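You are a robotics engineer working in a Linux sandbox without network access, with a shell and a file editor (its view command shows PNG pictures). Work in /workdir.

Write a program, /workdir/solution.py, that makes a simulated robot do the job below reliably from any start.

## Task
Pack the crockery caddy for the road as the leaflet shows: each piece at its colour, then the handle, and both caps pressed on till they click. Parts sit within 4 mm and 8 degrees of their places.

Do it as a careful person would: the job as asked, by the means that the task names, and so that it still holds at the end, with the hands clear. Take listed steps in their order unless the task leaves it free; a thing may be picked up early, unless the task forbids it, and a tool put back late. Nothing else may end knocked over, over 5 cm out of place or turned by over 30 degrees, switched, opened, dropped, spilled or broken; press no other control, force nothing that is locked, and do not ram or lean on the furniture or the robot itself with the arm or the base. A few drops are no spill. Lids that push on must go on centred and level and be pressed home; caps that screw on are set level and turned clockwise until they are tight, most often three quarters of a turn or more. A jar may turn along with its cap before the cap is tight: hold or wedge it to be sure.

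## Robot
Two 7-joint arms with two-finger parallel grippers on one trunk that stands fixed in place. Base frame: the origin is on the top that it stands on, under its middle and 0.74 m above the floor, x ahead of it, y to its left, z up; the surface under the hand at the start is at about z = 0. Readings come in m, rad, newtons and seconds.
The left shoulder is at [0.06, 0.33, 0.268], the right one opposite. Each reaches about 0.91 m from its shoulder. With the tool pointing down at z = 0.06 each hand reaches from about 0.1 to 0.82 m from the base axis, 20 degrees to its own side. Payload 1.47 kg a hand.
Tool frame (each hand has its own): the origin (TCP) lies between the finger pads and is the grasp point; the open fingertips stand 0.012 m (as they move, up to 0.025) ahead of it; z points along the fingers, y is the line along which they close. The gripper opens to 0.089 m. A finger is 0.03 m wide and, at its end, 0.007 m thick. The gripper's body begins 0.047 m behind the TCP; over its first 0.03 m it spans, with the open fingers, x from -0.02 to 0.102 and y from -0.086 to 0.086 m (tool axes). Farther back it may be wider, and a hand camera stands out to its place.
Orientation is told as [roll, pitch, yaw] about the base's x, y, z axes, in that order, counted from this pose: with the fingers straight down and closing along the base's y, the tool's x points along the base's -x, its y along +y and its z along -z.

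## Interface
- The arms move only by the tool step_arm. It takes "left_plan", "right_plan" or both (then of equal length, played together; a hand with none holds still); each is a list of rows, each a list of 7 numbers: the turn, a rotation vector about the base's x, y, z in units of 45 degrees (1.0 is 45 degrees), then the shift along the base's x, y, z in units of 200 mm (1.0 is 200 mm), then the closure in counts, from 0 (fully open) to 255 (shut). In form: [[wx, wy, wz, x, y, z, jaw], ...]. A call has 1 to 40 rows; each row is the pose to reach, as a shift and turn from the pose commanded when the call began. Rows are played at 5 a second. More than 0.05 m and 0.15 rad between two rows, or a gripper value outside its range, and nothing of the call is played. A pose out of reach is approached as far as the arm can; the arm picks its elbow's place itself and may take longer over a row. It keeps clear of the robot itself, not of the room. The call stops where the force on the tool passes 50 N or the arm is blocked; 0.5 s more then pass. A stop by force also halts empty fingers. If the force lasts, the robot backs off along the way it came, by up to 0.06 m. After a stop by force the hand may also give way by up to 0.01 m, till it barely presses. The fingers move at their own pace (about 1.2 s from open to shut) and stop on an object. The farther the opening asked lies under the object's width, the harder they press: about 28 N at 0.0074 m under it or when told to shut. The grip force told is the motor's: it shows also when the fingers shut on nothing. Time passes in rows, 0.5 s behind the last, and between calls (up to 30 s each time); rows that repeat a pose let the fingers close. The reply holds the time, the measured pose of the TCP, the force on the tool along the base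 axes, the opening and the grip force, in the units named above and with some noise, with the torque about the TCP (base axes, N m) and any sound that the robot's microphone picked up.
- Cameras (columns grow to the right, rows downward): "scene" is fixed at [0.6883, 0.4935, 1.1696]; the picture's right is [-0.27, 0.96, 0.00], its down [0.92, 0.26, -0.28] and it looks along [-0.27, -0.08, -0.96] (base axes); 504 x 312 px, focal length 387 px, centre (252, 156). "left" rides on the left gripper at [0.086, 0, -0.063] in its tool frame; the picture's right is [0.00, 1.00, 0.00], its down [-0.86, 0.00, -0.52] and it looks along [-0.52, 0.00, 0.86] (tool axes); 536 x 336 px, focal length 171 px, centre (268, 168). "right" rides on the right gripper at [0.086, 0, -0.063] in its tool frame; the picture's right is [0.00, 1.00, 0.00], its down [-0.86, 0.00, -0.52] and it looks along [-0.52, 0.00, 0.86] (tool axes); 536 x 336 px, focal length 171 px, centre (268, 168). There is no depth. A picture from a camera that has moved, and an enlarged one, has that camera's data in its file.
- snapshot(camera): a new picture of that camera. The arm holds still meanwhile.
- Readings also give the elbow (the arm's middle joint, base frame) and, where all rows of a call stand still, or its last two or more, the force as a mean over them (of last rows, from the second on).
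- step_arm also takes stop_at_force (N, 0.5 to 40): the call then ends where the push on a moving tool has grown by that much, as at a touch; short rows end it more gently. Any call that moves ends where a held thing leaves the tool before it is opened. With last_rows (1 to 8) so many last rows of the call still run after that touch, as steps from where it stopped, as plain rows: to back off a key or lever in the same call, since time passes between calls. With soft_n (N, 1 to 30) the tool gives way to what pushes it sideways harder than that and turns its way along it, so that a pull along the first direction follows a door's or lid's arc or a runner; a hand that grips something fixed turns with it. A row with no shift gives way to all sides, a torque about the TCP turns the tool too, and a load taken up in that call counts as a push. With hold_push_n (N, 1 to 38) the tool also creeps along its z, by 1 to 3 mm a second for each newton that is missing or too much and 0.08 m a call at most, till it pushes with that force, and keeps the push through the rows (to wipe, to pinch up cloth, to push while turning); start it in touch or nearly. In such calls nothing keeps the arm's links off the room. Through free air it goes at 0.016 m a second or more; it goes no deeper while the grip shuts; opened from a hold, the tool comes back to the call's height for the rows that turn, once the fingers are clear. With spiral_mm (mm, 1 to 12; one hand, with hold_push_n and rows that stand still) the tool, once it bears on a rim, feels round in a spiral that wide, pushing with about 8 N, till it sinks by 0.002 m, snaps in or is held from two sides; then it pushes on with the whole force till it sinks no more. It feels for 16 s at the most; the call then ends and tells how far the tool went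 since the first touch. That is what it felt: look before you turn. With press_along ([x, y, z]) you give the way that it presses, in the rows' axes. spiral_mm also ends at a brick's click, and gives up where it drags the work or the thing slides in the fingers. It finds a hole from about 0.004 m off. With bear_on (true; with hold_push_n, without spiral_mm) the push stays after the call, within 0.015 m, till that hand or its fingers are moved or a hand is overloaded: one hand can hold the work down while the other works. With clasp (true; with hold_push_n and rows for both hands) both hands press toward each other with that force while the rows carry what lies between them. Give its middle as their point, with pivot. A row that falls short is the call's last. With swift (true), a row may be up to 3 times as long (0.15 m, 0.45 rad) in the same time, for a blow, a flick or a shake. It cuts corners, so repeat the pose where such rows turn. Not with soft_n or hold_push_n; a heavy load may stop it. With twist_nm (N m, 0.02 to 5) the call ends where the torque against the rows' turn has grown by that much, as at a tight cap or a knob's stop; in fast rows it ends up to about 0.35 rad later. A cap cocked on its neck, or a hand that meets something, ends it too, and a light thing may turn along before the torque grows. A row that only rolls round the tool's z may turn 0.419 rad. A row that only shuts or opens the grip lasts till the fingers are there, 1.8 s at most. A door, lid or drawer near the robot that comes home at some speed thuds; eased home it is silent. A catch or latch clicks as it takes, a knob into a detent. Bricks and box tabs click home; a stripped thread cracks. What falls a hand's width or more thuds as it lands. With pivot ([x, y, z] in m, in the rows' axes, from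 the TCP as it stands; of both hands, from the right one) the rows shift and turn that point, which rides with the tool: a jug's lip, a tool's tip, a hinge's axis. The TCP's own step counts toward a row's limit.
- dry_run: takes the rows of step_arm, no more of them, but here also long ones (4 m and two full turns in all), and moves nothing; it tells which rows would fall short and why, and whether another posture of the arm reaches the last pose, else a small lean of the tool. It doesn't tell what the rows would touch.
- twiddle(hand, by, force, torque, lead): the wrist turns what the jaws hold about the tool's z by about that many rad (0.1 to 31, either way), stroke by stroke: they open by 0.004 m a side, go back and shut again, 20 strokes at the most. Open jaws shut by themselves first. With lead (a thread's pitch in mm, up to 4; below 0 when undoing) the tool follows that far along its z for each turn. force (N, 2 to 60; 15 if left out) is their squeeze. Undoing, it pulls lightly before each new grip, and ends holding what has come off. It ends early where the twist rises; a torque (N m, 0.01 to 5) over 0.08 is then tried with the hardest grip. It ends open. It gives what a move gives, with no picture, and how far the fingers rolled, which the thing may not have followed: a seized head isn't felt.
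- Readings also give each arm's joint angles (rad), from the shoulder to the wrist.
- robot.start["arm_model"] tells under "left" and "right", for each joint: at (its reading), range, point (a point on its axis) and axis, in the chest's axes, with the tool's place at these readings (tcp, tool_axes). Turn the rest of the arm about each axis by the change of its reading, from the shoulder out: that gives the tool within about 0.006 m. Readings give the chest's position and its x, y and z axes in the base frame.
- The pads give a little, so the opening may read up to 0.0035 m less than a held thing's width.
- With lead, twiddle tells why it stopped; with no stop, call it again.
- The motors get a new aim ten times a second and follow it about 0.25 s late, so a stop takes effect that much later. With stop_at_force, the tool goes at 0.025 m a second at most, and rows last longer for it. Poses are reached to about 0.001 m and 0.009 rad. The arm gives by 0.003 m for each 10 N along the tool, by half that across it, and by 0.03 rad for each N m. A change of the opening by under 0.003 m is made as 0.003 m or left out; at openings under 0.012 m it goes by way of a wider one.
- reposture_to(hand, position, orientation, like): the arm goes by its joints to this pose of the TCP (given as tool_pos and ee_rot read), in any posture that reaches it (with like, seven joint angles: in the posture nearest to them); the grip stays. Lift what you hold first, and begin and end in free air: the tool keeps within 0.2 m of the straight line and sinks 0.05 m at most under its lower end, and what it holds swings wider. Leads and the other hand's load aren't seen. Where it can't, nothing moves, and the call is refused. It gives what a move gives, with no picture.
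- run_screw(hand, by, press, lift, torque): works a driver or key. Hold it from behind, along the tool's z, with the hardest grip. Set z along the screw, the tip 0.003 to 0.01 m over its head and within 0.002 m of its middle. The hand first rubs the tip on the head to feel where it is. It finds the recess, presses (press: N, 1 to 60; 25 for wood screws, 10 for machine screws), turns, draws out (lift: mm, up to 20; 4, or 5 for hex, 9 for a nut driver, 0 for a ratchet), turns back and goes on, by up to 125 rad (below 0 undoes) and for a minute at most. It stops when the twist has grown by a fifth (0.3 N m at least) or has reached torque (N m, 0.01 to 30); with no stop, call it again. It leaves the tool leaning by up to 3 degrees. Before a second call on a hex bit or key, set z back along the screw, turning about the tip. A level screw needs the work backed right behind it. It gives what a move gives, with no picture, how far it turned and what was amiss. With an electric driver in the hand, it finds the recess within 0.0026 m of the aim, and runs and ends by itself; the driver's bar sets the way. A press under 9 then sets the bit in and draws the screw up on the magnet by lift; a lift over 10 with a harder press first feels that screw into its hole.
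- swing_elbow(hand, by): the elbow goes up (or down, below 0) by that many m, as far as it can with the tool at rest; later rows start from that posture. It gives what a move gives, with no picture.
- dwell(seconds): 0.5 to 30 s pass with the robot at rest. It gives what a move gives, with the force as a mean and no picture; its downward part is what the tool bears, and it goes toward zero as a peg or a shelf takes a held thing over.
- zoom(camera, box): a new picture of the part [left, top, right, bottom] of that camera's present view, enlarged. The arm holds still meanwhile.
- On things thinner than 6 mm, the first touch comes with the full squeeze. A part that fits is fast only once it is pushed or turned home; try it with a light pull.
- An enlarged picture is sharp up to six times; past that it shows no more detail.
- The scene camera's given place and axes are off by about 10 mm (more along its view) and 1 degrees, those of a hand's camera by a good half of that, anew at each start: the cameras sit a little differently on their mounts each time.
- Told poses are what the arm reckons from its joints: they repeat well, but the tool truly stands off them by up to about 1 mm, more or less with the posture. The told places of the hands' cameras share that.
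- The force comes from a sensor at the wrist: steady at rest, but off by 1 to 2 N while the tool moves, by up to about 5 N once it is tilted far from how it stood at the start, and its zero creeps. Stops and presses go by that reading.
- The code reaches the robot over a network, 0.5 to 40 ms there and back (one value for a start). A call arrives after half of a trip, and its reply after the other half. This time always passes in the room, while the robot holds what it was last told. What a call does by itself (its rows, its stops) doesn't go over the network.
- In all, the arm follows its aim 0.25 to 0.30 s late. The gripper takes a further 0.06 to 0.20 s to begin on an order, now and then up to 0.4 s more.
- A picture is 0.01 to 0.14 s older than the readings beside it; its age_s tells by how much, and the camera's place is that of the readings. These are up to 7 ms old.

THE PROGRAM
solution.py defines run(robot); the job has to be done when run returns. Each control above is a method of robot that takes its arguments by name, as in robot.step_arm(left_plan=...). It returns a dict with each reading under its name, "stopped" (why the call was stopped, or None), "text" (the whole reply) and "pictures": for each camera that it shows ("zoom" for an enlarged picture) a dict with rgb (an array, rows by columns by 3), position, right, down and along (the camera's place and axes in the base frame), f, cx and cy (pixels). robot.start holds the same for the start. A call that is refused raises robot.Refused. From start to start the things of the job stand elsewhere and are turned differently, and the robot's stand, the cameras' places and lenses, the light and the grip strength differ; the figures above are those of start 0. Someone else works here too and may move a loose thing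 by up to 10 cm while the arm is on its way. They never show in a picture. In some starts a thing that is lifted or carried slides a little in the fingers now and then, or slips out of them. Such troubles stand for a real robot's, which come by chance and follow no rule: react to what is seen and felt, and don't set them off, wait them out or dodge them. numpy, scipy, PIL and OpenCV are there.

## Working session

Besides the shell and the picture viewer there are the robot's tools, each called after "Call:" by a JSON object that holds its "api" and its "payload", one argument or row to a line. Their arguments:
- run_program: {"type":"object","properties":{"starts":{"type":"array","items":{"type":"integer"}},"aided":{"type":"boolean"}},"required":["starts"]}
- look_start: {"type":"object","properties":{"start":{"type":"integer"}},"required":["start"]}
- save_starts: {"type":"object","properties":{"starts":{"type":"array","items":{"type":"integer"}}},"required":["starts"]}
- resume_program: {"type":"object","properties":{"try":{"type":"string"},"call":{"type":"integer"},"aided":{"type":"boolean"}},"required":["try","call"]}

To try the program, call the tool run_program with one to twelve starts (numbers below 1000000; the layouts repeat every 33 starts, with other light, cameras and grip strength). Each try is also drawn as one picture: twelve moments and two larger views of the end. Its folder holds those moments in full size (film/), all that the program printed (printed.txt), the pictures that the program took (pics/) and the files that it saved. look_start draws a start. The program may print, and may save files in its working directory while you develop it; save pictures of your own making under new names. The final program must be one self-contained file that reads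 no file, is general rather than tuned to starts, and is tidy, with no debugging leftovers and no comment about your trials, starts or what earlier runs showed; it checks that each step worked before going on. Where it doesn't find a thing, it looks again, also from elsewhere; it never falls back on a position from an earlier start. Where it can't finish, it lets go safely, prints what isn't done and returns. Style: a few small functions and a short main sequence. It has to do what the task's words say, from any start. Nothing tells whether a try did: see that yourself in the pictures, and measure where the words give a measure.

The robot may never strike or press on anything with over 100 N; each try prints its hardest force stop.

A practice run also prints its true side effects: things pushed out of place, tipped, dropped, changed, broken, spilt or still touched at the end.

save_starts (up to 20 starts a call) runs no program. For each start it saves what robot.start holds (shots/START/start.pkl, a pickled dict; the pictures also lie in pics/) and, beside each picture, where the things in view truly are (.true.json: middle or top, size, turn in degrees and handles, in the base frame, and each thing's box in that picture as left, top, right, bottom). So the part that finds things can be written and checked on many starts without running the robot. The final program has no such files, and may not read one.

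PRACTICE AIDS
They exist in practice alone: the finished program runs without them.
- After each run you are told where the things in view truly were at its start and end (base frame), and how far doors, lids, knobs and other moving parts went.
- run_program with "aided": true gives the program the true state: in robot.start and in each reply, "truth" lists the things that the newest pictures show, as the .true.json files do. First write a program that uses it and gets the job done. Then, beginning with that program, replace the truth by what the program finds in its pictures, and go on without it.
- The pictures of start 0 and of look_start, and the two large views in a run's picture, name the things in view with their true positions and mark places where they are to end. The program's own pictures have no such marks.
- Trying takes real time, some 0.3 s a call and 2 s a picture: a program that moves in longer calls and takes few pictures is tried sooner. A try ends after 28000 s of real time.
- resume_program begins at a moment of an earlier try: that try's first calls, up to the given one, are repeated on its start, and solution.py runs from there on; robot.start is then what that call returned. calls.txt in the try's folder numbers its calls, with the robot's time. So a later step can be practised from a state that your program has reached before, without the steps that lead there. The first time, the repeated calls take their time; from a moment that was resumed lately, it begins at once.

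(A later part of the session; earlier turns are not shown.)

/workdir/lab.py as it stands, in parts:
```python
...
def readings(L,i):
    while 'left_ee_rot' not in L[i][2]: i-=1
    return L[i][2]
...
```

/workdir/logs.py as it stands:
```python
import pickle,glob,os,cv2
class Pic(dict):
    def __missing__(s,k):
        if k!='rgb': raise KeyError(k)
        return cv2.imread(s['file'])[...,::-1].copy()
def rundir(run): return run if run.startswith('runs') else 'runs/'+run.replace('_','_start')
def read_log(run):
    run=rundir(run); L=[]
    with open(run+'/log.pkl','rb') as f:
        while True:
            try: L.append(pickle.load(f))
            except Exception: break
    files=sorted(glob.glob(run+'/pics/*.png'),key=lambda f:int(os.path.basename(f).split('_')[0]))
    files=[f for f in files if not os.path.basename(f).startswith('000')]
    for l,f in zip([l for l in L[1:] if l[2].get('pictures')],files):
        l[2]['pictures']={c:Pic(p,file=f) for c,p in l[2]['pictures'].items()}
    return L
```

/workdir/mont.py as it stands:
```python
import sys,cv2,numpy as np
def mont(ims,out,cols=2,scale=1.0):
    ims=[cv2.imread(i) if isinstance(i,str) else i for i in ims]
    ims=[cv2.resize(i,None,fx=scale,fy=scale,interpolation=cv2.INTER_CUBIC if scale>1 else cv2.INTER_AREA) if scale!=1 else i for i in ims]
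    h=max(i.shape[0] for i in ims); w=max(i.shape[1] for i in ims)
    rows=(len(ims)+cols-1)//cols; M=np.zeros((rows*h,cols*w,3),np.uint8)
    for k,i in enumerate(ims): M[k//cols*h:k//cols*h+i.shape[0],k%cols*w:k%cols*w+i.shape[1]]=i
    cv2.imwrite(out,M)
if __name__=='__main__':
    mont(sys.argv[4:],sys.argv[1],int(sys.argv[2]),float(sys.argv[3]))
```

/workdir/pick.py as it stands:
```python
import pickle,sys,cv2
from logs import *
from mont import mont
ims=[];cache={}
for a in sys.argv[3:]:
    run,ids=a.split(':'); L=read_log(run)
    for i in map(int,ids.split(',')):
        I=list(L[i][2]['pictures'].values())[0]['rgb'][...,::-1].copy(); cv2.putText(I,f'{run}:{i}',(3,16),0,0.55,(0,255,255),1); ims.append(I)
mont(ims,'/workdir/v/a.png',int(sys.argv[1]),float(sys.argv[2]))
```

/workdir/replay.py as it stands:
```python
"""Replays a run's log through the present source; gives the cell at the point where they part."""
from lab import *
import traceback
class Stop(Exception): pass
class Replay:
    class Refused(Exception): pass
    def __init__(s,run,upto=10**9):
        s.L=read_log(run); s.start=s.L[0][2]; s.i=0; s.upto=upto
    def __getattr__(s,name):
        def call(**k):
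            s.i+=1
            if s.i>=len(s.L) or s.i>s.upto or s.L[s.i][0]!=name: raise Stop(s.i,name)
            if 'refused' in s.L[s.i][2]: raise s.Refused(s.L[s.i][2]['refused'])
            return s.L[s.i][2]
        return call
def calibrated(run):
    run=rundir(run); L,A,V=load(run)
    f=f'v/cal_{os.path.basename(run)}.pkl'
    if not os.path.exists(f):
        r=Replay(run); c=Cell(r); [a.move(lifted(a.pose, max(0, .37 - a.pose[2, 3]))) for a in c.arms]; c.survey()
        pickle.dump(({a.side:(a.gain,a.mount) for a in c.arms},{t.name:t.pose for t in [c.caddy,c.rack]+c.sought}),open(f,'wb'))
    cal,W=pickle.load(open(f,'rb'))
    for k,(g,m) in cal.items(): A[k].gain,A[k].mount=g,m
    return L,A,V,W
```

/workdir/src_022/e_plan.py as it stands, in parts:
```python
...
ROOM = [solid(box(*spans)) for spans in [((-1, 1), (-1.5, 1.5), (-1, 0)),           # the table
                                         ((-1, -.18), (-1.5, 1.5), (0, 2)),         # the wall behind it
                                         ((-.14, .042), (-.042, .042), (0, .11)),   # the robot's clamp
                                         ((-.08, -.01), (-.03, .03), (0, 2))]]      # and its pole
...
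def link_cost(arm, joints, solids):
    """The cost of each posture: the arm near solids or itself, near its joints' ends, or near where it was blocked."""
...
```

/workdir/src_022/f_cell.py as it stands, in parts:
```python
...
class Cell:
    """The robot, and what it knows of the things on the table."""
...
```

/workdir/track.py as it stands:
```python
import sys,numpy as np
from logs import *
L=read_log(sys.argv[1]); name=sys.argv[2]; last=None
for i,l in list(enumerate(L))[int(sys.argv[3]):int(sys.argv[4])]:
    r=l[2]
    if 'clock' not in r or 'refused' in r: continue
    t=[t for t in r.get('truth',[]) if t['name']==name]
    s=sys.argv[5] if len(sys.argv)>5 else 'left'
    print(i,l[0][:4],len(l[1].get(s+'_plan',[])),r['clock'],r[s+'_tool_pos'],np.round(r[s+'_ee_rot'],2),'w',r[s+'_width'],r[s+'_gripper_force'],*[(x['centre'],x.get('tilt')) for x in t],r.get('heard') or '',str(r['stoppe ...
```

```bash
cd /workdir; python track.py 022_100 "yellow picnic spoon" 1046 1071 | cut -c1-150; echo; python track.py 022_100 "yellow picnic spoon" 1177 1234 | grep -v repo | cut -c1-150
```

```text
1046 step 2 1285.3 [0.3818, 0.2096, 0.1224] [ 0.32 -0.47  1.39] w 0.0264 0.1 ([0.36, 0.207, 0.056], 97)  
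1047 step 2 1287.8 [0.3691, 0.2113, 0.0799] [ 0.32 -0.47  1.39] w 0.0264 0.0 ([0.36, 0.207, 0.056], 97)  
1048 step 3 1289.6 [0.3692, 0.2113, 0.0799] [ 0.32 -0.47  1.4 ] w 0.0119 27.6 ([0.362, 0.207, 0.056], 96)  
1051 step 5 1292.3 [0.3698, 0.2112, 0.1099] [ 0.32 -0.47  1.4 ] w 0.0119 27.9 ([0.362, 0.206, 0.086], 96)  
1052 step 4 1293.7 [0.3694, 0.2112, 0.2177] [ 0.32 -0.47  1.4 ] w 0.0119 28.0 ([0.362, 0.206, 0.194], 89)  
1053 repo 0 1294.6 [0.4199, 0.1996, 0.2176] [ 0.14 -0.39  1.58] w 0.0119 27.8 ([0.417, 0.192, 0.194], 83)  
1054 repo 0 1296.5 [0.4803, 0.3604, 0.1067] [-0.12 -0.01  1.87] w 0.0119 27.8 ([0.487, 0.346, 0.087], 61)  
1055 repo 0 1298.1 [0.4601, 0.4604, 0.1126] [-0.18  0.28  1.96] w 0.0119 27.6 ([0.472, 0.443, 0.098], 45)  
1056 repo 0 1299.2 [0.3998, 0.4796, 0.1211] [-0.18  0.42  1.99] w 0.0119 28.1 ([0.412, 0.461, 0.11], 37)  
1057 repo 0 1300.7 [0.3, 0.5405, 0.1095] [-0.12  0.89  2.06] w 0.0119 27.4 ([0.314, 0.52, 0.11], 10)  
1058 repo 0 1302.0 [0.2446, 0.5753, 0.1539] [0.02 1.21 2.11] w 0.0119 27.7 ([0.257, 0.555, 0.162], 9)  
1062 step 2 1303.9 [0.2446, 0.5757, 0.1314] [0.02 1.2  2.12] w 0.0119 27.9 ([0.257, 0.555, 0.139], 8)  
1065 step 2 1305.3 [0.2455, 0.5761, 0.1311] [0.02 1.2  2.11] w 0.0119 27.7 ([0.258, 0.556, 0.139], 9)  
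1066 step 3 1306.4 [0.2454, 0.5762, 0.1312] [0.02 1.2  2.11] w 0.0119 28.1 ([0.257, 0.556, 0.139], 9)  
1067 step 34 1313.8 [0.2455, 0.5762, 0.067] [0.02 1.2  2.11] w 0.0119 28.0 ([0.258, 0.555, 0.075], 9)  
1068 step 3 1315.4 [0.2455, 0.5761, 0.067] [0.02 1.2  2.11] w 0.0188 0.1 ([0.248, 0.578, 0.064], 32)  
1069 step 5 1317.0 [0.2454, 0.5758, 0.0974] [0.02 1.2  2.11] w 0.0188 0.3 ([0.246, 0.576, 0.081], 29)  
1070 step 5 1318.6 [0.2454, 0.5762, 0.2572] [0.02 1.2  2.11] w 0.0191 1.0 ([0.245, 0.577, 0.241], 28)  

1177 step 2 1433.3 [0.2681, 0.5678, 0.0684] [-0.    0.    1.06] w 0.0264 0.0 ([0.272, 0.577, 0.006], 90)  
1178 step 2 1435.8 [0.2671, 0.5678, 0.0263] [0.01 0.   1.06] w 0.0264 0.0 ([0.272, 0.577, 0.006], 90)  
1179 step 3 1437.5 [0.2671, 0.5678, 0.0262] [0.01 0.   1.06] w 0.0119 27.4 ([0.272, 0.577, 0.006], 90)  
1182 step 5 1440.1 [0.2666, 0.5682, 0.0566] [0.01 0.   1.06] w 0.0116 28.0 ([0.272, 0.578, 0.036], 90)  
1183 step 3 1441.3 [0.2671, 0.5681, 0.1128] [0.01 0.   1.06] w 0.0116 27.4 ([0.272, 0.577, 0.093], 90)  
1188 step 2 1445.2 [0.2465, 0.5563, 0.0894] [ 0.01  0.   -0.  ] w 0.0116 27.8 ([0.257, 0.557, 0.069], 90)  
1191 step 2 1446.5 [0.2473, 0.5574, 0.0896] [ 0.01 -0.   -0.  ] w 0.0116 28.0 ([0.258, 0.557, 0.07], 90)  
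1192 step 3 1447.7 [0.2473, 0.5573, 0.0896] [ 0.01 -0.   -0.  ] w 0.0116 28.1 ([0.258, 0.557, 0.07], 90)  
1193 step 34 1455.1 [0.2467, 0.5569, 0.0259] [ 0.01 -0.   -0.  ] w 0.0116 27.5 ([0.257, 0.557, 0.006], 90)  stopped in row 34 (left hand): the force o
1194 step 3 1456.4 [0.2466, 0.5569, 0.0258] [ 0.01 -0.   -0.  ] w 0.0185 0.1 ([0.257, 0.557, 0.006], 90)  
1195 step 5 1458.0 [0.2471, 0.5572, 0.0566] [ 0.01 -0.   -0.  ] w 0.0185 0.0 ([0.257, 0.557, 0.006], 90)  
1196 step 6 1459.8 [0.2463, 0.5566, 0.2549] [ 0.01 -0.   -0.  ] w 0.0185 0.1 ([0.257, 0.557, 0.006], 90)  
1197 step 2 1463.6 [0.2463, 0.5566, 0.2547] [ 0.01 -0.   -0.  ] w 0.0185 0.0 ([0.257, 0.557, 0.006], 90)  
1203 step 5 1473.5 [0.2678, 0.5564, 0.0799] [0.   0.72 0.  ] w 0.0264 0.0 ([0.257, 0.557, 0.006], 90)  
1206 step 2 1474.6 [0.2664, 0.5567, 0.0695] [0.   0.72 0.  ] w 0.0264 0.0 ([0.257, 0.557, 0.006], 90)  
1207 step 2 1477.0 [0.2666, 0.5572, 0.029] [ 0.    0.72 -0.01] w 0.0267 0.1 ([0.257, 0.557, 0.006], 90)  
1208 step 3 1478.8 [0.2671, 0.5576, 0.0287] [ 0.    0.72 -0.01] w 0.0119 27.8 ([0.257, 0.558, 0.006], 90)  
1211 step 5 1481.5 [0.2671, 0.5571, 0.058] [-0.    0.72 -0.01] w 0.0119 28.2 ([0.257, 0.557, 0.035], 90)  
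1212 step 4 1482.8 [0.2669, 0.5574, 0.1678] [-0.    0.72 -0.01] w 0.0119 27.6 ([0.257, 0.558, 0.145], 90)  
1216 step 2 1489.4 [0.277, 0.5389, 0.1437] [-0.   -0.85  2.37] w 0.0119 28.1 ([0.261, 0.555, 0.134], 1)  
1219 step 5 1492.3 [0.2774, 0.5391, 0.1735] [-0.   -0.85  2.37] w 0.0119 27.8 ([0.261, 0.555, 0.164], 1)  
1220 step 2 1493.2 [0.2769, 0.5391, 0.1754] [-0.   -0.85  2.37] w 0.0119 27.9 ([0.261, 0.555, 0.166], 1)  
1224 step 2 1496.0 [0.2772, 0.539, 0.1513] [ 0.02 -0.73  2.34] w 0.0119 27.7 ([0.262, 0.554, 0.138], 7)  
1227 step 2 1497.3 [0.2779, 0.5394, 0.1511] [ 0.02 -0.74  2.35] w 0.0119 27.8 ([0.263, 0.555, 0.139], 6)  
1228 step 3 1498.5 [0.2778, 0.5396, 0.1511] [ 0.02 -0.74  2.35] w 0.0119 28.0 ([0.262, 0.555, 0.139], 6)  
1229 step 33 1505.7 [0.2772, 0.5396, 0.0873] [ 0.02 -0.74  2.34] w 0.0119 27.7 ([0.262, 0.555, 0.075], 7)  
1230 step 3 1507.1 [0.2772, 0.5396, 0.0873] [ 0.02 -0.74  2.34] w 0.0188 0.0 ([0.232, 0.643, 0.006], 90)  
1231 step 5 1508.6 [0.277, 0.5396, 0.1177] [ 0.02 -0.73  2.34] w 0.0188 0.0 ([0.232, 0.643, 0.006], 90)  
1232 step 5 1510.2 [0.2771, 0.5396, 0.2641] [ 0.01 -0.74  2.35] w 0.0188 0.0 ([0.232, 0.643, 0.006], 90)  
1233 step 2 1511.5 [0.277, 0.5399, 0.265] [ 0.01 -0.74  2.35] w 0.0188 0.0 ([0.232, 0.643, 0.006], 90)  
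```

```bash
cd /workdir; python pick.py 3 1 022_100:1177,1178,1209,1210,1215,1218,1219,1225,1226 2>&1 | tail -2; python - <<'EOF'
from logs import *
L=read_log('022_100')
print([i for i in range(1170,1235) if L[i][2].get('pictures')])
EOF
```

```text
      ~~~~~~~~~~~~~~~~~~~~~~~~~~~~~~~~~~^^^
IndexError: list index out of range
[1170, 1171, 1172, 1173, 1175, 1176, 1180, 1181, 1185, 1186, 1187, 1189, 1190, 1199, 1200, 1201, 1202, 1204, 1205, 1209, 1210, 1214, 1215, 1217, 1218, 1222, 1223, 1225, 1226]
```

```bash
cd /workdir; show(){ echo == $1; awk -v a=$2 -v b=$3 '$1>=a && $1<=b' runs/022_start$1/notes.txt | grep -v -E "there |seated|  tap|  caddy|  down" | cut -c1-130; }; grep -n -E "DROP|TROUBLE" runs/022_start105/notes.txt runs/022_start109/notes.txt runs/022_start113/notes.txt runs/022_start116/notes.txt| cut -d: -f1,3 | cut -c10-120
```

```text
start105/notes.txt: 179 TROUBLE blue plate a plate is not where it was
start105/notes.txt: 311 DROP red cup [172.2 573.3 147.8] 68.409
start105/notes.txt: 313 TROUBLE red cup test drop
start105/notes.txt: 483 DROP green cup [300.1 540.6 128.6] 50.189
start105/notes.txt: 485 TROUBLE green cup test drop
start105/notes.txt: 885 DROP yellow spoon [480.4 400.0 180.0] 40.604
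start105/notes.txt: 887 TROUBLE yellow spoon test drop
start105/notes.txt:1021 DROP blue spoon [319.3 559.6 174.4] 34.976
start105/notes.txt:1023 TROUBLE blue spoon test drop
start105/notes.txt:1119 TROUBLE blue spoon the fingers met something
start105/notes.txt:1214 TROUBLE blue spoon the fingers met something
start105/notes.txt:1371 TROUBLE green spoon it is not where it was
start105/notes.txt:1497 TROUBLE green spoon it is not where it was
start105/notes.txt:1595 TROUBLE green spoon the fingers met something
start109/notes.txt: 225 DROP red cup [239.8 99.8 146.6] 67.790
start109/notes.txt: 227 TROUBLE red cup test drop
start109/notes.txt: 395 TROUBLE yellow cup it is not where it was
start109/notes.txt: 501 DROP yellow cup [420.4 179.8 166.2] 87.538
start109/notes.txt: 503 TROUBLE yellow cup test drop
start109/notes.txt: 639 DROP green cup [260.3 428.5 168.0] 89.558
start109/notes.txt: 641 TROUBLE green cup test drop
start109/notes.txt: 947 TROUBLE yellow spoon it slipped out of the fingers
start109/notes.txt:1084 DROP blue spoon [381.4 305.8 232.2] 93.571
start109/notes.txt:1086 TROUBLE blue spoon test drop
start109/notes.txt:1183 TROUBLE yellow spoon the fingers met something
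start109/notes.txt:1285 TROUBLE yellow spoon the fingers met something
start109/notes.txt:1411 TROUBLE blue spoon something is in the way of setting it down
start109/notes.txt:1551 TROUBLE blue spoon something is in the way of setting it down
start113/notes.txt: 324 DROP green cup [293.6 424.7 153.7] 74.619
start113/notes.txt: 326 TROUBLE green cup test drop
start113/notes.txt: 678 DROP blue spoon [479.8 563.5 176.7] 38.052
start113/notes.txt: 680 TROUBLE blue spoon test drop
start113/notes.txt: 784 TROUBLE blue spoon the robot refused a move (it found no way there; nothing moved)
start113/notes.txt: 904 TROUBLE blue spoon the robot refused a move (it found no way there; nothing moved)
start113/notes.txt:1022 DROP salt pot [439.7 319.4 200.9] 148.185
start113/notes.txt:1024 TROUBLE salt pot test drop
start116/notes.txt: 193 TROUBLE blue plate it slipped out of the fingers
start116/notes.txt: 336 DROP red cup [218.4 175.0 154.0] 74.821
start116/notes.txt: 338 TROUBLE red cup test drop
start116/notes.txt: 470 TROUBLE yellow cup it is not where it was
start116/notes.txt: 578 DROP yellow cup [440.2 340.6 203.1] 123.980
start116/notes.txt: 580 TROUBLE yellow cup test drop
start116/notes.txt: 681 DROP green cup [219.6 499.2 210.0] 130.936
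start116/notes.txt: 683 TROUBLE green cup test drop
start116/notes.txt: 780 TROUBLE yellow cup the fingers did not close on it
start116/notes.txt:1144 DROP green spoon [384.9 338.7 230.8] 91.459
start116/notes.txt:1146 TROUBLE green spoon test drop
start116/notes.txt:1358 DROP blue spoon [381.9 354.8 250.7] 111.960
start116/notes.txt:1360 TROUBLE blue spoon test drop
start116/notes.txt:1443 TROUBLE green spoon there is no room to take it
start116/notes.txt:1526 TROUBLE green spoon there is no room to take it
start116/notes.txt:1619 TROUBLE blue spoon it is not where it was
start116/notes.txt:1742 TROUBLE blue spoon there is no room to take it
```

```bash
cd /workdir; show(){ echo == $1; awk -v a=$2 -v b=$3 '$1>=a && $1<=b' runs/022_start$1/notes.txt | grep -v -E "there .*0\.[4-9]..$|seated|  tap|  caddy|  down" | cut -c1-130; }; show 105 1021 1214;  python track.py 022_105 "blue picnic spoon" 1112 1121 | cut -c1-230; python track.py 022_105 "green picnic spoon" 1112 1121 | cut -c1-200 | tail -3; show 109 1170 1285; python track.py 022_109 "yellow picnic spoon" 1178 1185 | cut -c1-230
```

```text
== 105
1021 DROP blue spoon [319.3 559.6 174.4] 34.976
1023 TROUBLE blue spoon test drop
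1109   there blue spoon [0.6 0.4 2.9] 0.216
1109   fallen blue spoon 0.209 0.622 [0.623 -0.783 0.000 0.285 0.589 0.006]
1109   fallen blue spoon 0.622 0.619 [0.620 -0.784 0.012 0.285 0.589 0.011]
1109   search blue spoon [0.285 0.589 0.006] 0.622
1109 blue spoon 18.176 left tilt 41.299
1119 TROUBLE blue spoon the fingers met something
1204 blue spoon 17.865 left tilt 31.558
1214 TROUBLE blue spoon the fingers met something
1115 step 6 1317.1 [0.3359, 0.5253, 0.0787] [ 0.    0.72 -0.9 ] w 0.0261 0.1 ([0.33, 0.533, 0.006], 90)  
1118 step 2 1318.2 [0.3356, 0.5259, 0.069] [-0.    0.71 -0.88] w 0.0261 0.0 ([0.33, 0.533, 0.006], 90)  
1119 step 2 1320.7 [0.3351, 0.5264, 0.0287] [ 0.    0.72 -0.88] w 0.0261 0.6 ([0.33, 0.533, 0.006], 90)  stopped in row 2 (left hand): the force on the tool changed 
1120 step 3 1321.8 [0.3351, 0.5264, 0.0287] [ 0.    0.72 -0.88] w 0.0261 0.1 ([0.33, 0.533, 0.006], 90)  
1118 step 2 1318.2 [0.3356, 0.5259, 0.069] [-0.    0.71 -0.88] w 0.0261 0.0 ([0.341, 0.473, 0.013], 84)  
1119 step 2 1320.7 [0.3351, 0.5264, 0.0287] [ 0.    0.72 -0.88] w 0.0261 0.6 ([0.341, 0.473, 0.013], 84)  stopped in row 2 (left hand): the force on the tool changed 
1120 step 3 1321.8 [0.3351, 0.5264, 0.0287] [ 0.    0.72 -0.88] w 0.0261 0.1 ([0.341, 0.473, 0.013], 84)  
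== 109
1183 TROUBLE yellow spoon the fingers met something
1271 ASIDE yellow spoon [0.260 0.506] [0.0 0.0 1.0]
1271 yellow spoon 5.483 left tilt -21.245
1285 TROUBLE yellow spoon the fingers met something
1179 step 5 1442.4 [0.3566, 0.5879, 0.0811] [-0.   -0.37  1.36] w 0.026 0.0 ([0.356, 0.584, 0.006], 90)  
1182 step 2 1443.5 [0.3584, 0.5907, 0.0691] [ 0.   -0.37  1.38] w 0.026 0.1 ([0.356, 0.584, 0.006], 90)  
1183 step 2 1446.4 [0.3578, 0.5899, 0.0291] [ 0.   -0.37  1.38] w 0.026 0.0 ([0.356, 0.584, 0.006], 90)  stopped in row 2 (left hand): the force on the tool changed 
1184 step 3 1447.6 [0.3579, 0.5898, 0.0291] [ 0.   -0.37  1.38] w 0.026 0.1 ([0.356, 0.584, 0.006], 90)  
```

```bash
cd /workdir; cat > t32.py <<'EOF'
from replay import *
import lab
for run,ids in [('022_100',[340,460]),('022_113',[784,904])]:
    L=read_log(run); c=Cell(types.SimpleNamespace(start=L[0][2]))
    for i in ids:
        k=L[i][1]; r=readings(L,i-1); s=k['hand']; a=[a for a in c.arms if a.side==s][0]
        print(run,i,s,'from',r[s+'_tool_pos'],r[s+'_ee_rot'],'to',np.round(k['position'],3),np.round(k['orientation'],2)); print('  q',np.round(r[s+'_joint angles'],2),'\n  ->',np.round(k['like'],2),'\n  next',[ (L[j][0],L[j][2].get('refused')) for j in range(i+1,i+4)])
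        print('  cost',link_cost(a,np.linspace(r[s+'_joint angles'],k['like'],5),ROOM+[a.foot]))
print(a.limits.T)
EOF
OMP_NUM_THREADS=1 python t32.py; grep -l REFUSED runs/0[12]*/printed.txt
```

```text
022_100 340 left from [0.2401, 0.1596, 0.3005] [0.38, 0.056, 1.63] to [0.215 0.17  0.301] [-0.    0.85 -2.09]
  q [ 1.   -0.62 -0.37  2.35  0.09  1.62 -0.81] 
  -> [ 1.42 -0.46 -0.01  2.38 -0.52  1.9   2.47] 
  next [('step_arm', None), ('reposture_to', None), ('snapshot', None)]
  cost [0.0288 0.0221 0.0244 0.0302 0.2124]
022_100 460 left from [0.2404, 0.1596, 0.3161] [0.276, 0.059, 1.977] to [0.216 0.169 0.307] [-0.    0.85 -2.09]
  q [ 1.24 -0.86 -0.48  2.41 -0.07  1.54 -0.26] 
  -> [ 1.42 -0.45 -0.    2.36 -0.52  1.91  2.46] 
  next [('reposture_to', None), ('snapshot', None), ('zoom', None)]
  cost [0.0302 0.0285 0.0276 0.0314 0.2159]
022_113 784 left from [0.46, 0.7205, 0.1086] [0.78, 0.496, -1.08] to [0.44  0.74  0.108] [ 0.8   0.42 -1.01]
  q [ 1.11 -0.76 -1.86  2.32 -2.33  0.69  2.81] 
  -> [ 0.16  0.74 -1.15  2.44 -0.57 -0.7   2.05] 
  next [('reposture_to', None), ('reposture_to', None), ('snapshot', None)]
  cost [0.5869 0.1655 0.0467 0.0224 0.0285]
022_113 904 left from [0.4598, 0.7199, 0.1079] [0.777, 0.494, -1.075] to [0.44  0.74  0.108] [ 0.79  0.42 -1.  ]
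  q [ 1.12 -0.76 -1.86  2.32 -2.32  0.7   2.81] 
  -> [ 0.18  0.76 -1.17  2.44 -0.59 -0.7   2.08] 
  next [('reposture_to', None), ('reposture_to', None), ('reposture_to', None)]
  cost [0.6091 0.1805 0.0536 0.0218 0.0276]
[[-3.0543 -2.0246 -3.0543 -0.0524 -3.0543 -1.6581 -3.0543]
 [ 3.0543  2.0595  3.0543  3.1591  3.0543  3.1067  3.0543]]
runs/011_start11/printed.txt
runs/011_start4/printed.txt
runs/011_start5/printed.txt
runs/021_start68/printed.txt
runs/022_start100/printed.txt
runs/022_start113/printed.txt
```

```bash
cd /workdir; show(){ echo == $1; awk -v a=$2 -v b=$3 '$1>=a && $1<=b' runs/022_start$1/notes.txt | grep -v -E "there .*0\.[4-9]..$|seated|  tap|  caddy|  ease" | cut -c1-130; }; show 104 316 420; python track.py 022_104 "red picnic cup" 322 352 | grep -v repo | cut -c1-170; show 109 300 400;  python track.py 022_109 "yellow picnic cup" 380 397 | cut -c1-170
```

```text
== 104
 316   there red cup [1.7 1.9 -0.0] 0.048
 316   there green cup [-3.4 0.3 0.0] 0.078
 316   fallen red cup 0.183 0.223 [-0.1 -1.0 0.1 0.4 0.7 0.0]
 316   fallen red cup 0.183 0.605 [0.606 0.430 0.669 0.338 0.603 0.019]
 316   search red cup [0.338 0.603 0.019] 0.605
 316   fallen green cup 0.631 0.148 [0.160 0.986 0.052 0.315 0.591 0.026]
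 316   fallen green cup 0.631 0.643 [-0.0 -0.0 1.0 0.3 0.7 0.0]
 316   search green cup [0.319 0.652 -0.000] 0.631
 316 red cup 5.502 left tilt 1.206
 329   width 60.000 60.000 [-0.300 0.200 0.000]
 331   bias [-2.5 -1.2 -6.7] [-0.281 0.705 -0.111] 0.832
 331   low [136, 134, 50, 64, 45, 50, 79, 74]
 346   hold [-0.4 -0.1 2.6] 0.000 [0.650 0.626] [0.902 0.904] TAKEN
 346   hold [0.7 10.1 3.4] 7.633 [0.902 0.904] [0.917 0.914] 
 349   down [-0.1 -0.9 30.1] [-0.300 0.200 -0.300]
324 step 6 401.6 [0.3789, 0.643, 0.1273] [ 0.14  0.02 -2.65] w 0.0804 0.0 ([0.365, 0.62, 0.045], 51)  
327 step 2 402.7 [0.3821, 0.6426, 0.1203] [ 0.13  0.02 -2.76] w 0.0804 0.1 ([0.365, 0.62, 0.045], 51)  
328 step 2 405.2 [0.3835, 0.6371, 0.0774] [ 0.14  0.02 -2.76] w 0.0804 0.1 ([0.365, 0.62, 0.045], 51)  
329 step 3 406.9 [0.3835, 0.637, 0.0779] [ 0.14  0.02 -2.76] w 0.06 21.9 ([0.365, 0.62, 0.045], 51)  
332 step 5 409.4 [0.3839, 0.6372, 0.1081] [ 0.14  0.02 -2.76] w 0.06 21.7 ([0.365, 0.62, 0.075], 51)  
333 step 4 410.8 [0.3827, 0.6372, 0.218] [ 0.14  0.02 -2.76] w 0.06 21.7 ([0.364, 0.62, 0.185], 51)  
344 step 2 421.8 [0.2154, 0.1698, 0.1307] [ 0.01  0.84 -2.09] w 0.06 21.6 ([0.223, 0.175, 0.09], 7)  
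347 step 2 423.2 [0.2154, 0.1696, 0.1307] [ 0.    0.85 -2.1 ] w 0.06 21.4 ([0.223, 0.175, 0.09], 7)  
348 step 3 424.4 [0.2154, 0.1697, 0.1307] [ 0.    0.85 -2.1 ] w 0.06 21.6 ([0.223, 0.175, 0.09], 7)  
349 step 25 427.0 [0.2158, 0.1686, 0.1159] [ 0.    0.85 -2.09] w 0.0597 21.2 ([0.224, 0.175, 0.076], 6)  stopped in row 10 (left hand): the force on the tool changed
350 step 3 428.1 [0.2156, 0.1684, 0.1157] [ 0.    0.85 -2.09] w 0.0597 21.8 ([0.224, 0.175, 0.075], 6)  
351 step 3 429.2 [0.2156, 0.1683, 0.1157] [ 0.    0.85 -2.09] w 0.0597 21.5 ([0.224, 0.175, 0.075], 6)  
== 109
 314   there red cup [1.1 -6.3 -0.0] 0.149
 314   fallen red cup 0.275 0.161 [-0.0 -1.0 0.1 0.3 0.2 0.0]
 314   fallen red cup 0.275 0.624 [0.043 0.517 0.855 0.292 0.117 0.023]
 314   search red cup [0.292 0.117 0.023] 0.624
 314 red cup 12.771 left tilt -18.320
 327   width 57.500 57.000 [0.000 0.500 0.300]
 329   bias [0.1 -2.0 2.1] [-0.621 -0.131 0.097] 0.338
 329   low [188, 189, 68, 70, 74]
 341   hold [-0.489 0.508 -0.299] 0.000 [0.324 0.354] [0.394 0.406] 
 341   hold [0.483 0.867 -0.584] 1.075 [0.324 0.354] [0.417 0.419] 
 344   down [0.8 -0.5 2.0] [-0.3 -0.4 1.4]
 347 blue cup 4.730 left tilt 38.961
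 362   width 59.200 60.000 [0.400 0.500 0.100]
 364   bias [0.516 -0.022 -0.614] [0.177 0.232 0.002] 0.920
 364   low None
 378   hold [0.458 0.634 0.035] 0.000 [0.549 0.700] [0.851 0.922] TAKEN
 378   hold [-0.7 -5.5 2.0] 4.367 [0.851 0.922] [0.865 0.901] 
 381   down [0.296 -0.093 0.332] [0.700 -0.200 0.300]
 384 yellow cup 2.971 left tilt -38.961
 395   doubt yellow cup 0.045 0.218 [128.5 -29.9 0.0]
 395   doubt right cap 0.001 0.184 [-94.7 -23.2 0.0]
 395   there yellow cup [-3.4 -10.1 0.0] 0.023
 395 TROUBLE yellow cup it is not where it was
380 step 3 486.8 [0.2195, 0.3751, 0.1296] [0.01 0.68 1.57] w 0.0592 23.8 ([0.298, 0.478, 0.043], 0)  
381 step 24 492.2 [0.2196, 0.375, 0.0866] [0.   0.67 1.58] w 0.0592 23.6 ([0.298, 0.478, 0.043], 0)  stopped in row 24 (left hand): the force on the tool changed
382 step 3 493.8 [0.2196, 0.375, 0.0865] [0.   0.67 1.58] w 0.0668 0.0 ([0.298, 0.478, 0.043], 0)  
383 step 5 495.4 [0.2196, 0.3749, 0.1166] [0.   0.67 1.58] w 0.0668 0.1 ([0.298, 0.478, 0.043], 0)  
384 step 5 497.0 [0.2195, 0.3752, 0.2547] [0.   0.67 1.58] w 0.0668 0.1 ([0.298, 0.478, 0.043], 0)  
385 repo 0 499.8 [0.2334, 0.4014, 0.2761] [0.51 0.44 2.35] w 0.0668 0.2 ([0.298, 0.478, 0.043], 0)  
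386 repo 0 501.3 [0.2518, 0.4288, 0.2927] [ 0.66 -0.    2.89] w 0.0668 0.1 ([0.298, 0.478, 0.043], 0)  
387 repo 0 502.9 [0.2734, 0.4551, 0.3035] [ 0.5  -0.46 -2.85] w 0.0668 0.1 ([0.298, 0.478, 0.043], 0)  
388 repo 0 504.5 [0.298, 0.4797, 0.3085] [ 0.   -0.69 -2.08] w 0.0668 0.0 ([0.298, 0.478, 0.043], 0)  
393 step 5 512.7 [0.2978, 0.4792, 0.1286] [-0.   -0.68 -2.08] w 0.08 0.1 ([0.364, 0.548, 0.043], 0)  
396 step 3 514.5 [0.2979, 0.4794, 0.1287] [-0.   -0.68 -2.08] w 0.08 0.1 ([0.364, 0.548, 0.043], 0)  
```

```bash
cd /workdir; show(){ echo == $1; awk -v a=$2 -v b=$3 '$1>=a && $1<=b' runs/022_start$1/notes.txt | grep -v -E "there .*0\.[4-9]..$|seated|  tap|  caddy|  ease" | cut -c1-130; }; show 116 578 880; python track.py 022_116 "yellow picnic cup" 772 784 | grep -v repo | cut -c1-170; show 109 1285 1411;  python track.py 022_109 "blue picnic spoon" 1380 1414 | grep -v repo| cut -c1-170
```

```text
== 116
 578 DROP yellow cup [440.2 340.6 203.1] 123.980
 580 TROUBLE yellow cup test drop
 664   there yellow cup [-1.8 2.0 0.0] 0.043
 664   there handle [1.5 0.3 0.0] 0.368
 664   fallen yellow cup 0.198 0.156 [1.0 0.1 0.1 0.4 0.3 0.0]
 664   fallen yellow cup 0.198 0.448 [0.107 0.937 -0.332 0.458 0.270 0.058]
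 664   search yellow cup [0.458 0.270 0.058] 0.448
 664 green cup 3.412 left tilt -38.961
 676   width 59.200 60.000 [-0.200 -0.100 0.600]
 678   bias [0.3 -1.4 0.2] [-0.485 -0.387 -0.000] 0.606
 681 DROP green cup [219.6 499.2 210.0] 130.936
 683 TROUBLE green cup test drop
 769   there green cup [1.0 -1.4 0.0] 0.030
 769   fallen green cup 0.114 0.487 [-0.787 -0.615 0.052 0.157 0.489 0.026]
 769   fallen green cup 0.487 0.535 [-0.794 -0.607 0.031 0.157 0.488 0.027]
 769   search green cup [0.157 0.489 0.026] 0.487
 769 ASIDE yellow cup [0.143 0.616] [0.865 0.499 0.052]
 769 yellow cup 17.086 left tilt -1.083
 780   width 59.200 54.000 [0.200 0.200 0.900]
 780 TROUBLE yellow cup the fingers did not close on it
 866 GIVEN UP yellow cup
 866 ASIDE green cup [0.159 0.520] [0.499 0.865 0.052]
 866 green cup 28.407 left tilt 2.924
 878   width 54.400 54.000 [0.000 -0.300 0.900]
 880   bias [0.308 -0.028 -0.038] [0.097 -0.114 0.086] 0.697
 880   low [52, 38, 44, 67]
775 step 5 883.0 [0.4443, 0.2847, 0.1202] [ 0.24 -0.02 -1.6 ] w 0.0636 0.1 ([0.461, 0.313, 0.044], 68)  
778 step 2 884.2 [0.4433, 0.2855, 0.1117] [ 0.24 -0.02 -1.6 ] w 0.0636 0.1 ([0.461, 0.313, 0.044], 68)  
779 step 2 886.7 [0.4549, 0.285, 0.0702] [ 0.24 -0.02 -1.6 ] w 0.0636 0.1 ([0.459, 0.316, 0.044], 68)  
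780 step 3 888.3 [0.4548, 0.2849, 0.07] [ 0.24 -0.02 -1.6 ] w 0.0592 22.7 ([0.459, 0.317, 0.044], 68)  
781 step 3 889.5 [0.4547, 0.2849, 0.07] [ 0.24 -0.02 -1.6 ] w 0.0592 21.8 ([0.459, 0.317, 0.044], 68)  
782 step 3 891.1 [0.4548, 0.2849, 0.07] [ 0.24 -0.02 -1.6 ] w 0.0692 0.0 ([0.459, 0.317, 0.044], 68)  
783 step 5 892.8 [0.4546, 0.2847, 0.1004] [ 0.24 -0.02 -1.6 ] w 0.0692 0.0 ([0.459, 0.317, 0.044], 68)  
== 109
1285 TROUBLE yellow spoon the fingers met something
1371 GIVEN UP yellow spoon
1371 ASIDE blue spoon [0.367 -0.014] [1.0 0.0 0.0]
1371 blue spoon 22.701 left tilt 3.414
1383   width 12.000 11.400 [0.600 -0.100 -0.100]
1385   bias [-0.9 1.3 -0.4] [0.188 0.806 0.224] 0.642
1385   low [87, 84, 77, 35, 85]
1397   hold [0.080 0.883 0.869] 0.000 [0.406 0.479] [0.637 0.648] TAKEN
1397   hold [1.1 1.1 -4.3] 3.291 [0.637 0.648] [0.672 0.674] 
1400   down [0.0 -0.6 55.7] [0.100 -0.200 0.000]
1411 TROUBLE blue spoon something is in the way of setting it down
1411   low [35, 74, 84, 87]
1381 step 2 1641.9 [0.4769, 0.2733, 0.0786] [-0.27  0.06  2.9 ] w 0.026 0.0 ([0.511, 0.281, 0.018], 87)  
1382 step 2 1644.5 [0.479, 0.2857, 0.0359] [-0.26  0.06  2.9 ] w 0.026 0.0 ([0.511, 0.281, 0.018], 87)  
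1383 step 3 1646.3 [0.4792, 0.2856, 0.036] [-0.26  0.06  2.9 ] w 0.012 23.4 ([0.512, 0.282, 0.018], 87)  
1386 step 5 1649.0 [0.4794, 0.2852, 0.066] [-0.26  0.06  2.9 ] w 0.012 23.9 ([0.512, 0.282, 0.048], 87)  
1387 step 3 1650.2 [0.4789, 0.2857, 0.1232] [-0.26  0.06  2.9 ] w 0.012 23.9 ([0.512, 0.283, 0.105], 87)  
1395 step 2 1658.4 [0.4024, -0.013, 0.0885] [0.   0.01 0.  ] w 0.012 24.5 ([0.37, -0.013, 0.068], 90)  
1398 step 2 1659.8 [0.4021, -0.0153, 0.0881] [0. 0. 0.] w 0.0115 23.1 ([0.37, -0.016, 0.067], 91)  
1399 step 3 1661.0 [0.402, -0.0153, 0.0881] [0. 0. 0.] w 0.0115 24.6 ([0.37, -0.016, 0.067], 91)  
1400 step 34 1662.6 [0.4022, -0.0151, 0.0809] [0. 0. 0.] w 0.0115 24.2 ([0.37, -0.015, 0.06], 91)  stopped in row 6 (left hand): the force on the tool changed 
1401 step 3 1663.8 [0.4024, -0.0151, 0.0806] [0.   0.01 0.  ] w 0.0115 23.7 ([0.37, -0.015, 0.06], 90)  
1402 step 3 1665.0 [0.4024, -0.0151, 0.0805] [0.   0.01 0.  ] w 0.0115 24.5 ([0.37, -0.015, 0.06], 90)  
1403 step 3 1666.2 [0.4022, -0.0151, 0.0798] [ 0.    0.01 -0.  ] w 0.012 24.1 ([0.37, -0.015, 0.06], 90)  
1404 step 3 1667.4 [0.4021, -0.0152, 0.0798] [ 0.    0.01 -0.  ] w 0.012 24.4 ([0.37, -0.015, 0.059], 90)  
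1405 step 3 1668.6 [0.4021, -0.0149, 0.0796] [-0.    0.01  0.  ] w 0.012 23.9 ([0.37, -0.015, 0.059], 90)  
1406 step 3 1669.8 [0.402, -0.0149, 0.0796] [-0.    0.01  0.  ] w 0.012 23.5 ([0.37, -0.015, 0.059], 90)  
1407 step 3 1671.0 [0.4021, -0.0153, 0.0781] [ 0.    0.01 -0.  ] w 0.012 23.4 ([0.37, -0.015, 0.058], 89)  
1408 step 3 1672.2 [0.4021, -0.0154, 0.078] [0.   0.01 0.  ] w 0.012 23.8 ([0.37, -0.015, 0.058], 89)  
1409 step 3 1673.4 [0.4021, -0.0152, 0.0777] [-0.    0.01  0.  ] w 0.012 23.8 ([0.37, -0.015, 0.058], 89)  
1410 step 3 1674.6 [0.4022, -0.0152, 0.0777] [-0.    0.01  0.  ] w 0.012 23.8 ([0.37, -0.015, 0.058], 89)  
1411 step 3 1675.8 [0.402, -0.0149, 0.078] [-0.    0.01  0.  ] w 0.012 24.3 ([0.37, -0.015, 0.058], 89)  
```

```bash
cd /workdir; python - <<'EOF'
from logs import *
L=read_log('022_109')
print([i for i in range(1371,1398) if L[i][2].get('pictures')])
EOF
python pick.py 3 1 022_109:1379,1380,1384,1385,1396 022_100:1175,1176,1210,1218 2>&1 | tail -2
```

```text
[1371, 1374, 1375, 1376, 1377, 1379, 1380, 1384, 1385, 1392, 1393, 1394, 1396, 1397]
```

View /workdir/v/a.png

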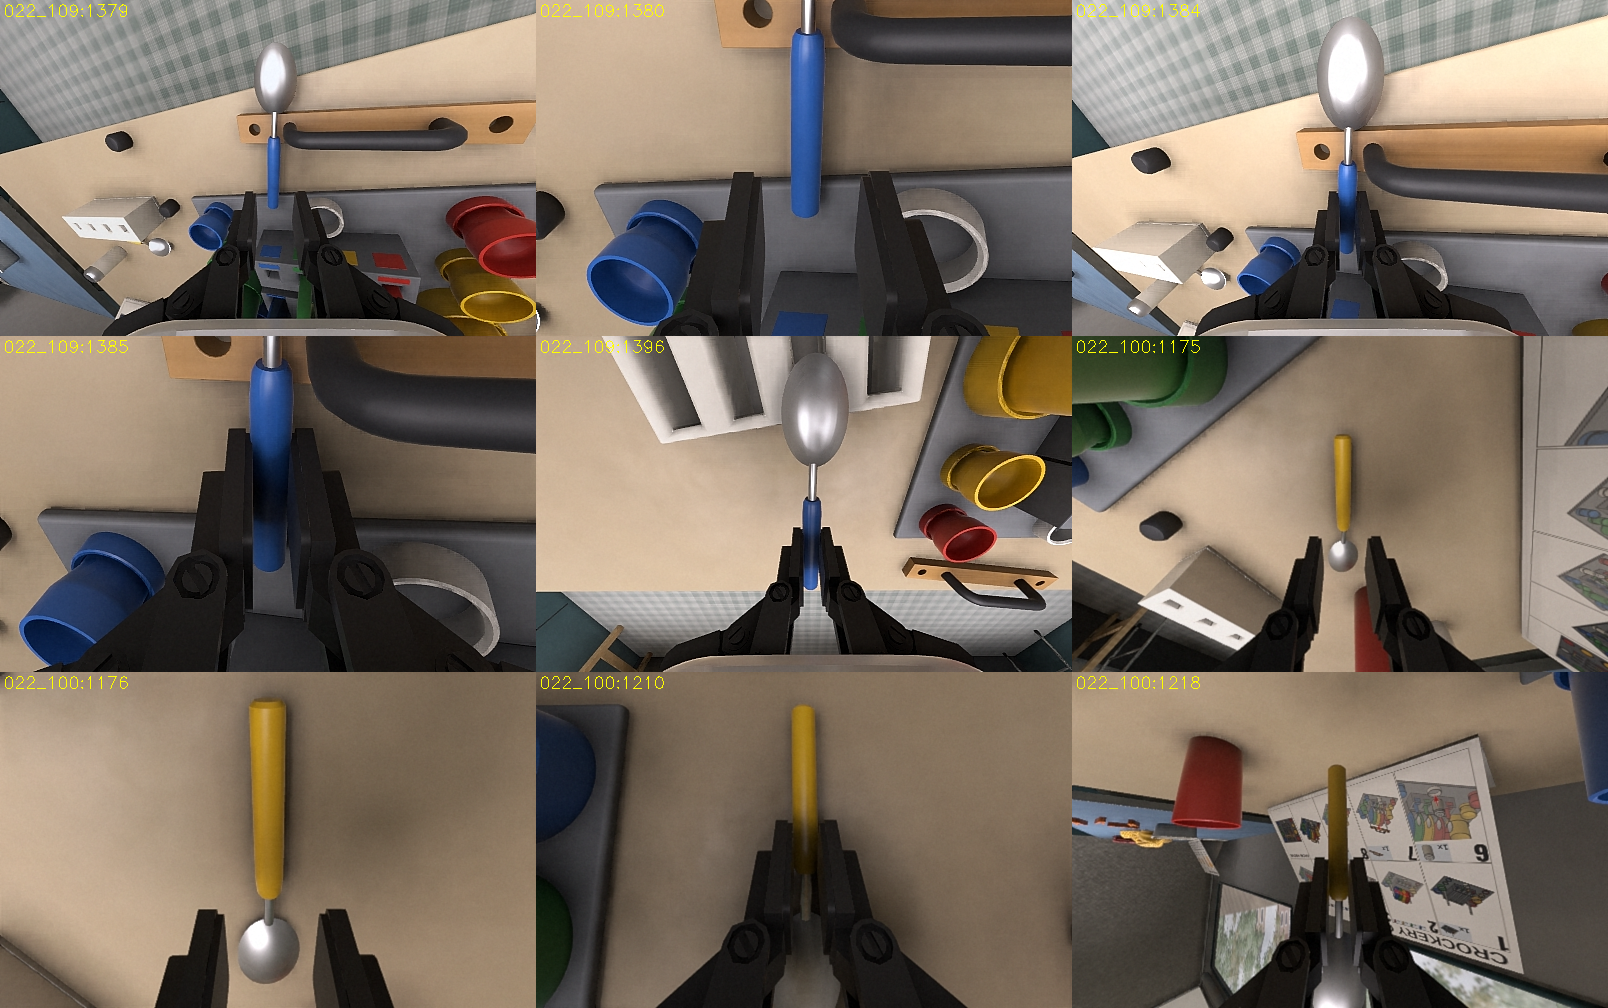

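```bash
cd /workdir; cat replay.py; python - <<'EOF'
from logs import *
import numpy as np
for run,i0,i1 in [('022_104',1450,1533),('022_116',1360,1443),('022_107',706,790)]:
    L=read_log(run); print(run,[i for i in range(i0,i1+1) if L[i][0]=='snapshot'])
EOF
```

```text
"""Replays a run's log through the present source; gives the cell at the point where they part."""
from lab import *
import traceback
class Stop(Exception): pass
class Replay:
    class Refused(Exception): pass
    def __init__(s,run,upto=10**9):
        s.L=read_log(run); s.start=s.L[0][2]; s.i=0; s.upto=upto
    def __getattr__(s,name):
        def call(**k):
            s.i+=1
            if s.i>=len(s.L) or s.i>s.upto or s.L[s.i][0]!=name: raise Stop(s.i,name)
            if 'refused' in s.L[s.i][2]: raise s.Refused(s.L[s.i][2]['refused'])
            return s.L[s.i][2]
        return call
def calibrated(run):
    run=rundir(run); L,A,V=load(run)
    f=f'v/cal_{os.path.basename(run)}.pkl'
    if not os.path.exists(f):
        r=Replay(run); c=Cell(r); [a.move(lifted(a.pose, max(0, .37 - a.pose[2, 3]))) for a in c.arms]; c.survey()
        pickle.dump(({a.side:(a.gain,a.mount) for a in c.arms},{t.name:t.pose for t in [c.caddy,c.rack]+c.sought}),open(f,'wb'))
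    cal,W=pickle.load(open(f,'rb'))
    for k,(g,m) in cal.items(): A[k].gain,A[k].mount=g,m
    return L,A,V,W
022_104 [1456, 1463, 1469, 1475, 1481, 1487, 1496, 1502, 1508, 1513, 1519, 1524, 1530]
022_116 [1367, 1374, 1380, 1386, 1392, 1398, 1406, 1412, 1418, 1423, 1429, 1434, 1440]
022_107 [714, 721, 727, 733, 739, 745, 753, 759, 765, 770, 776, 781, 787]
```

```bash
cd /workdir; python pick.py 3 1 022_104:1508,1510,1524 022_116:1418,1429,1434 022_107:753,765,787
```

```text
(no output)
```

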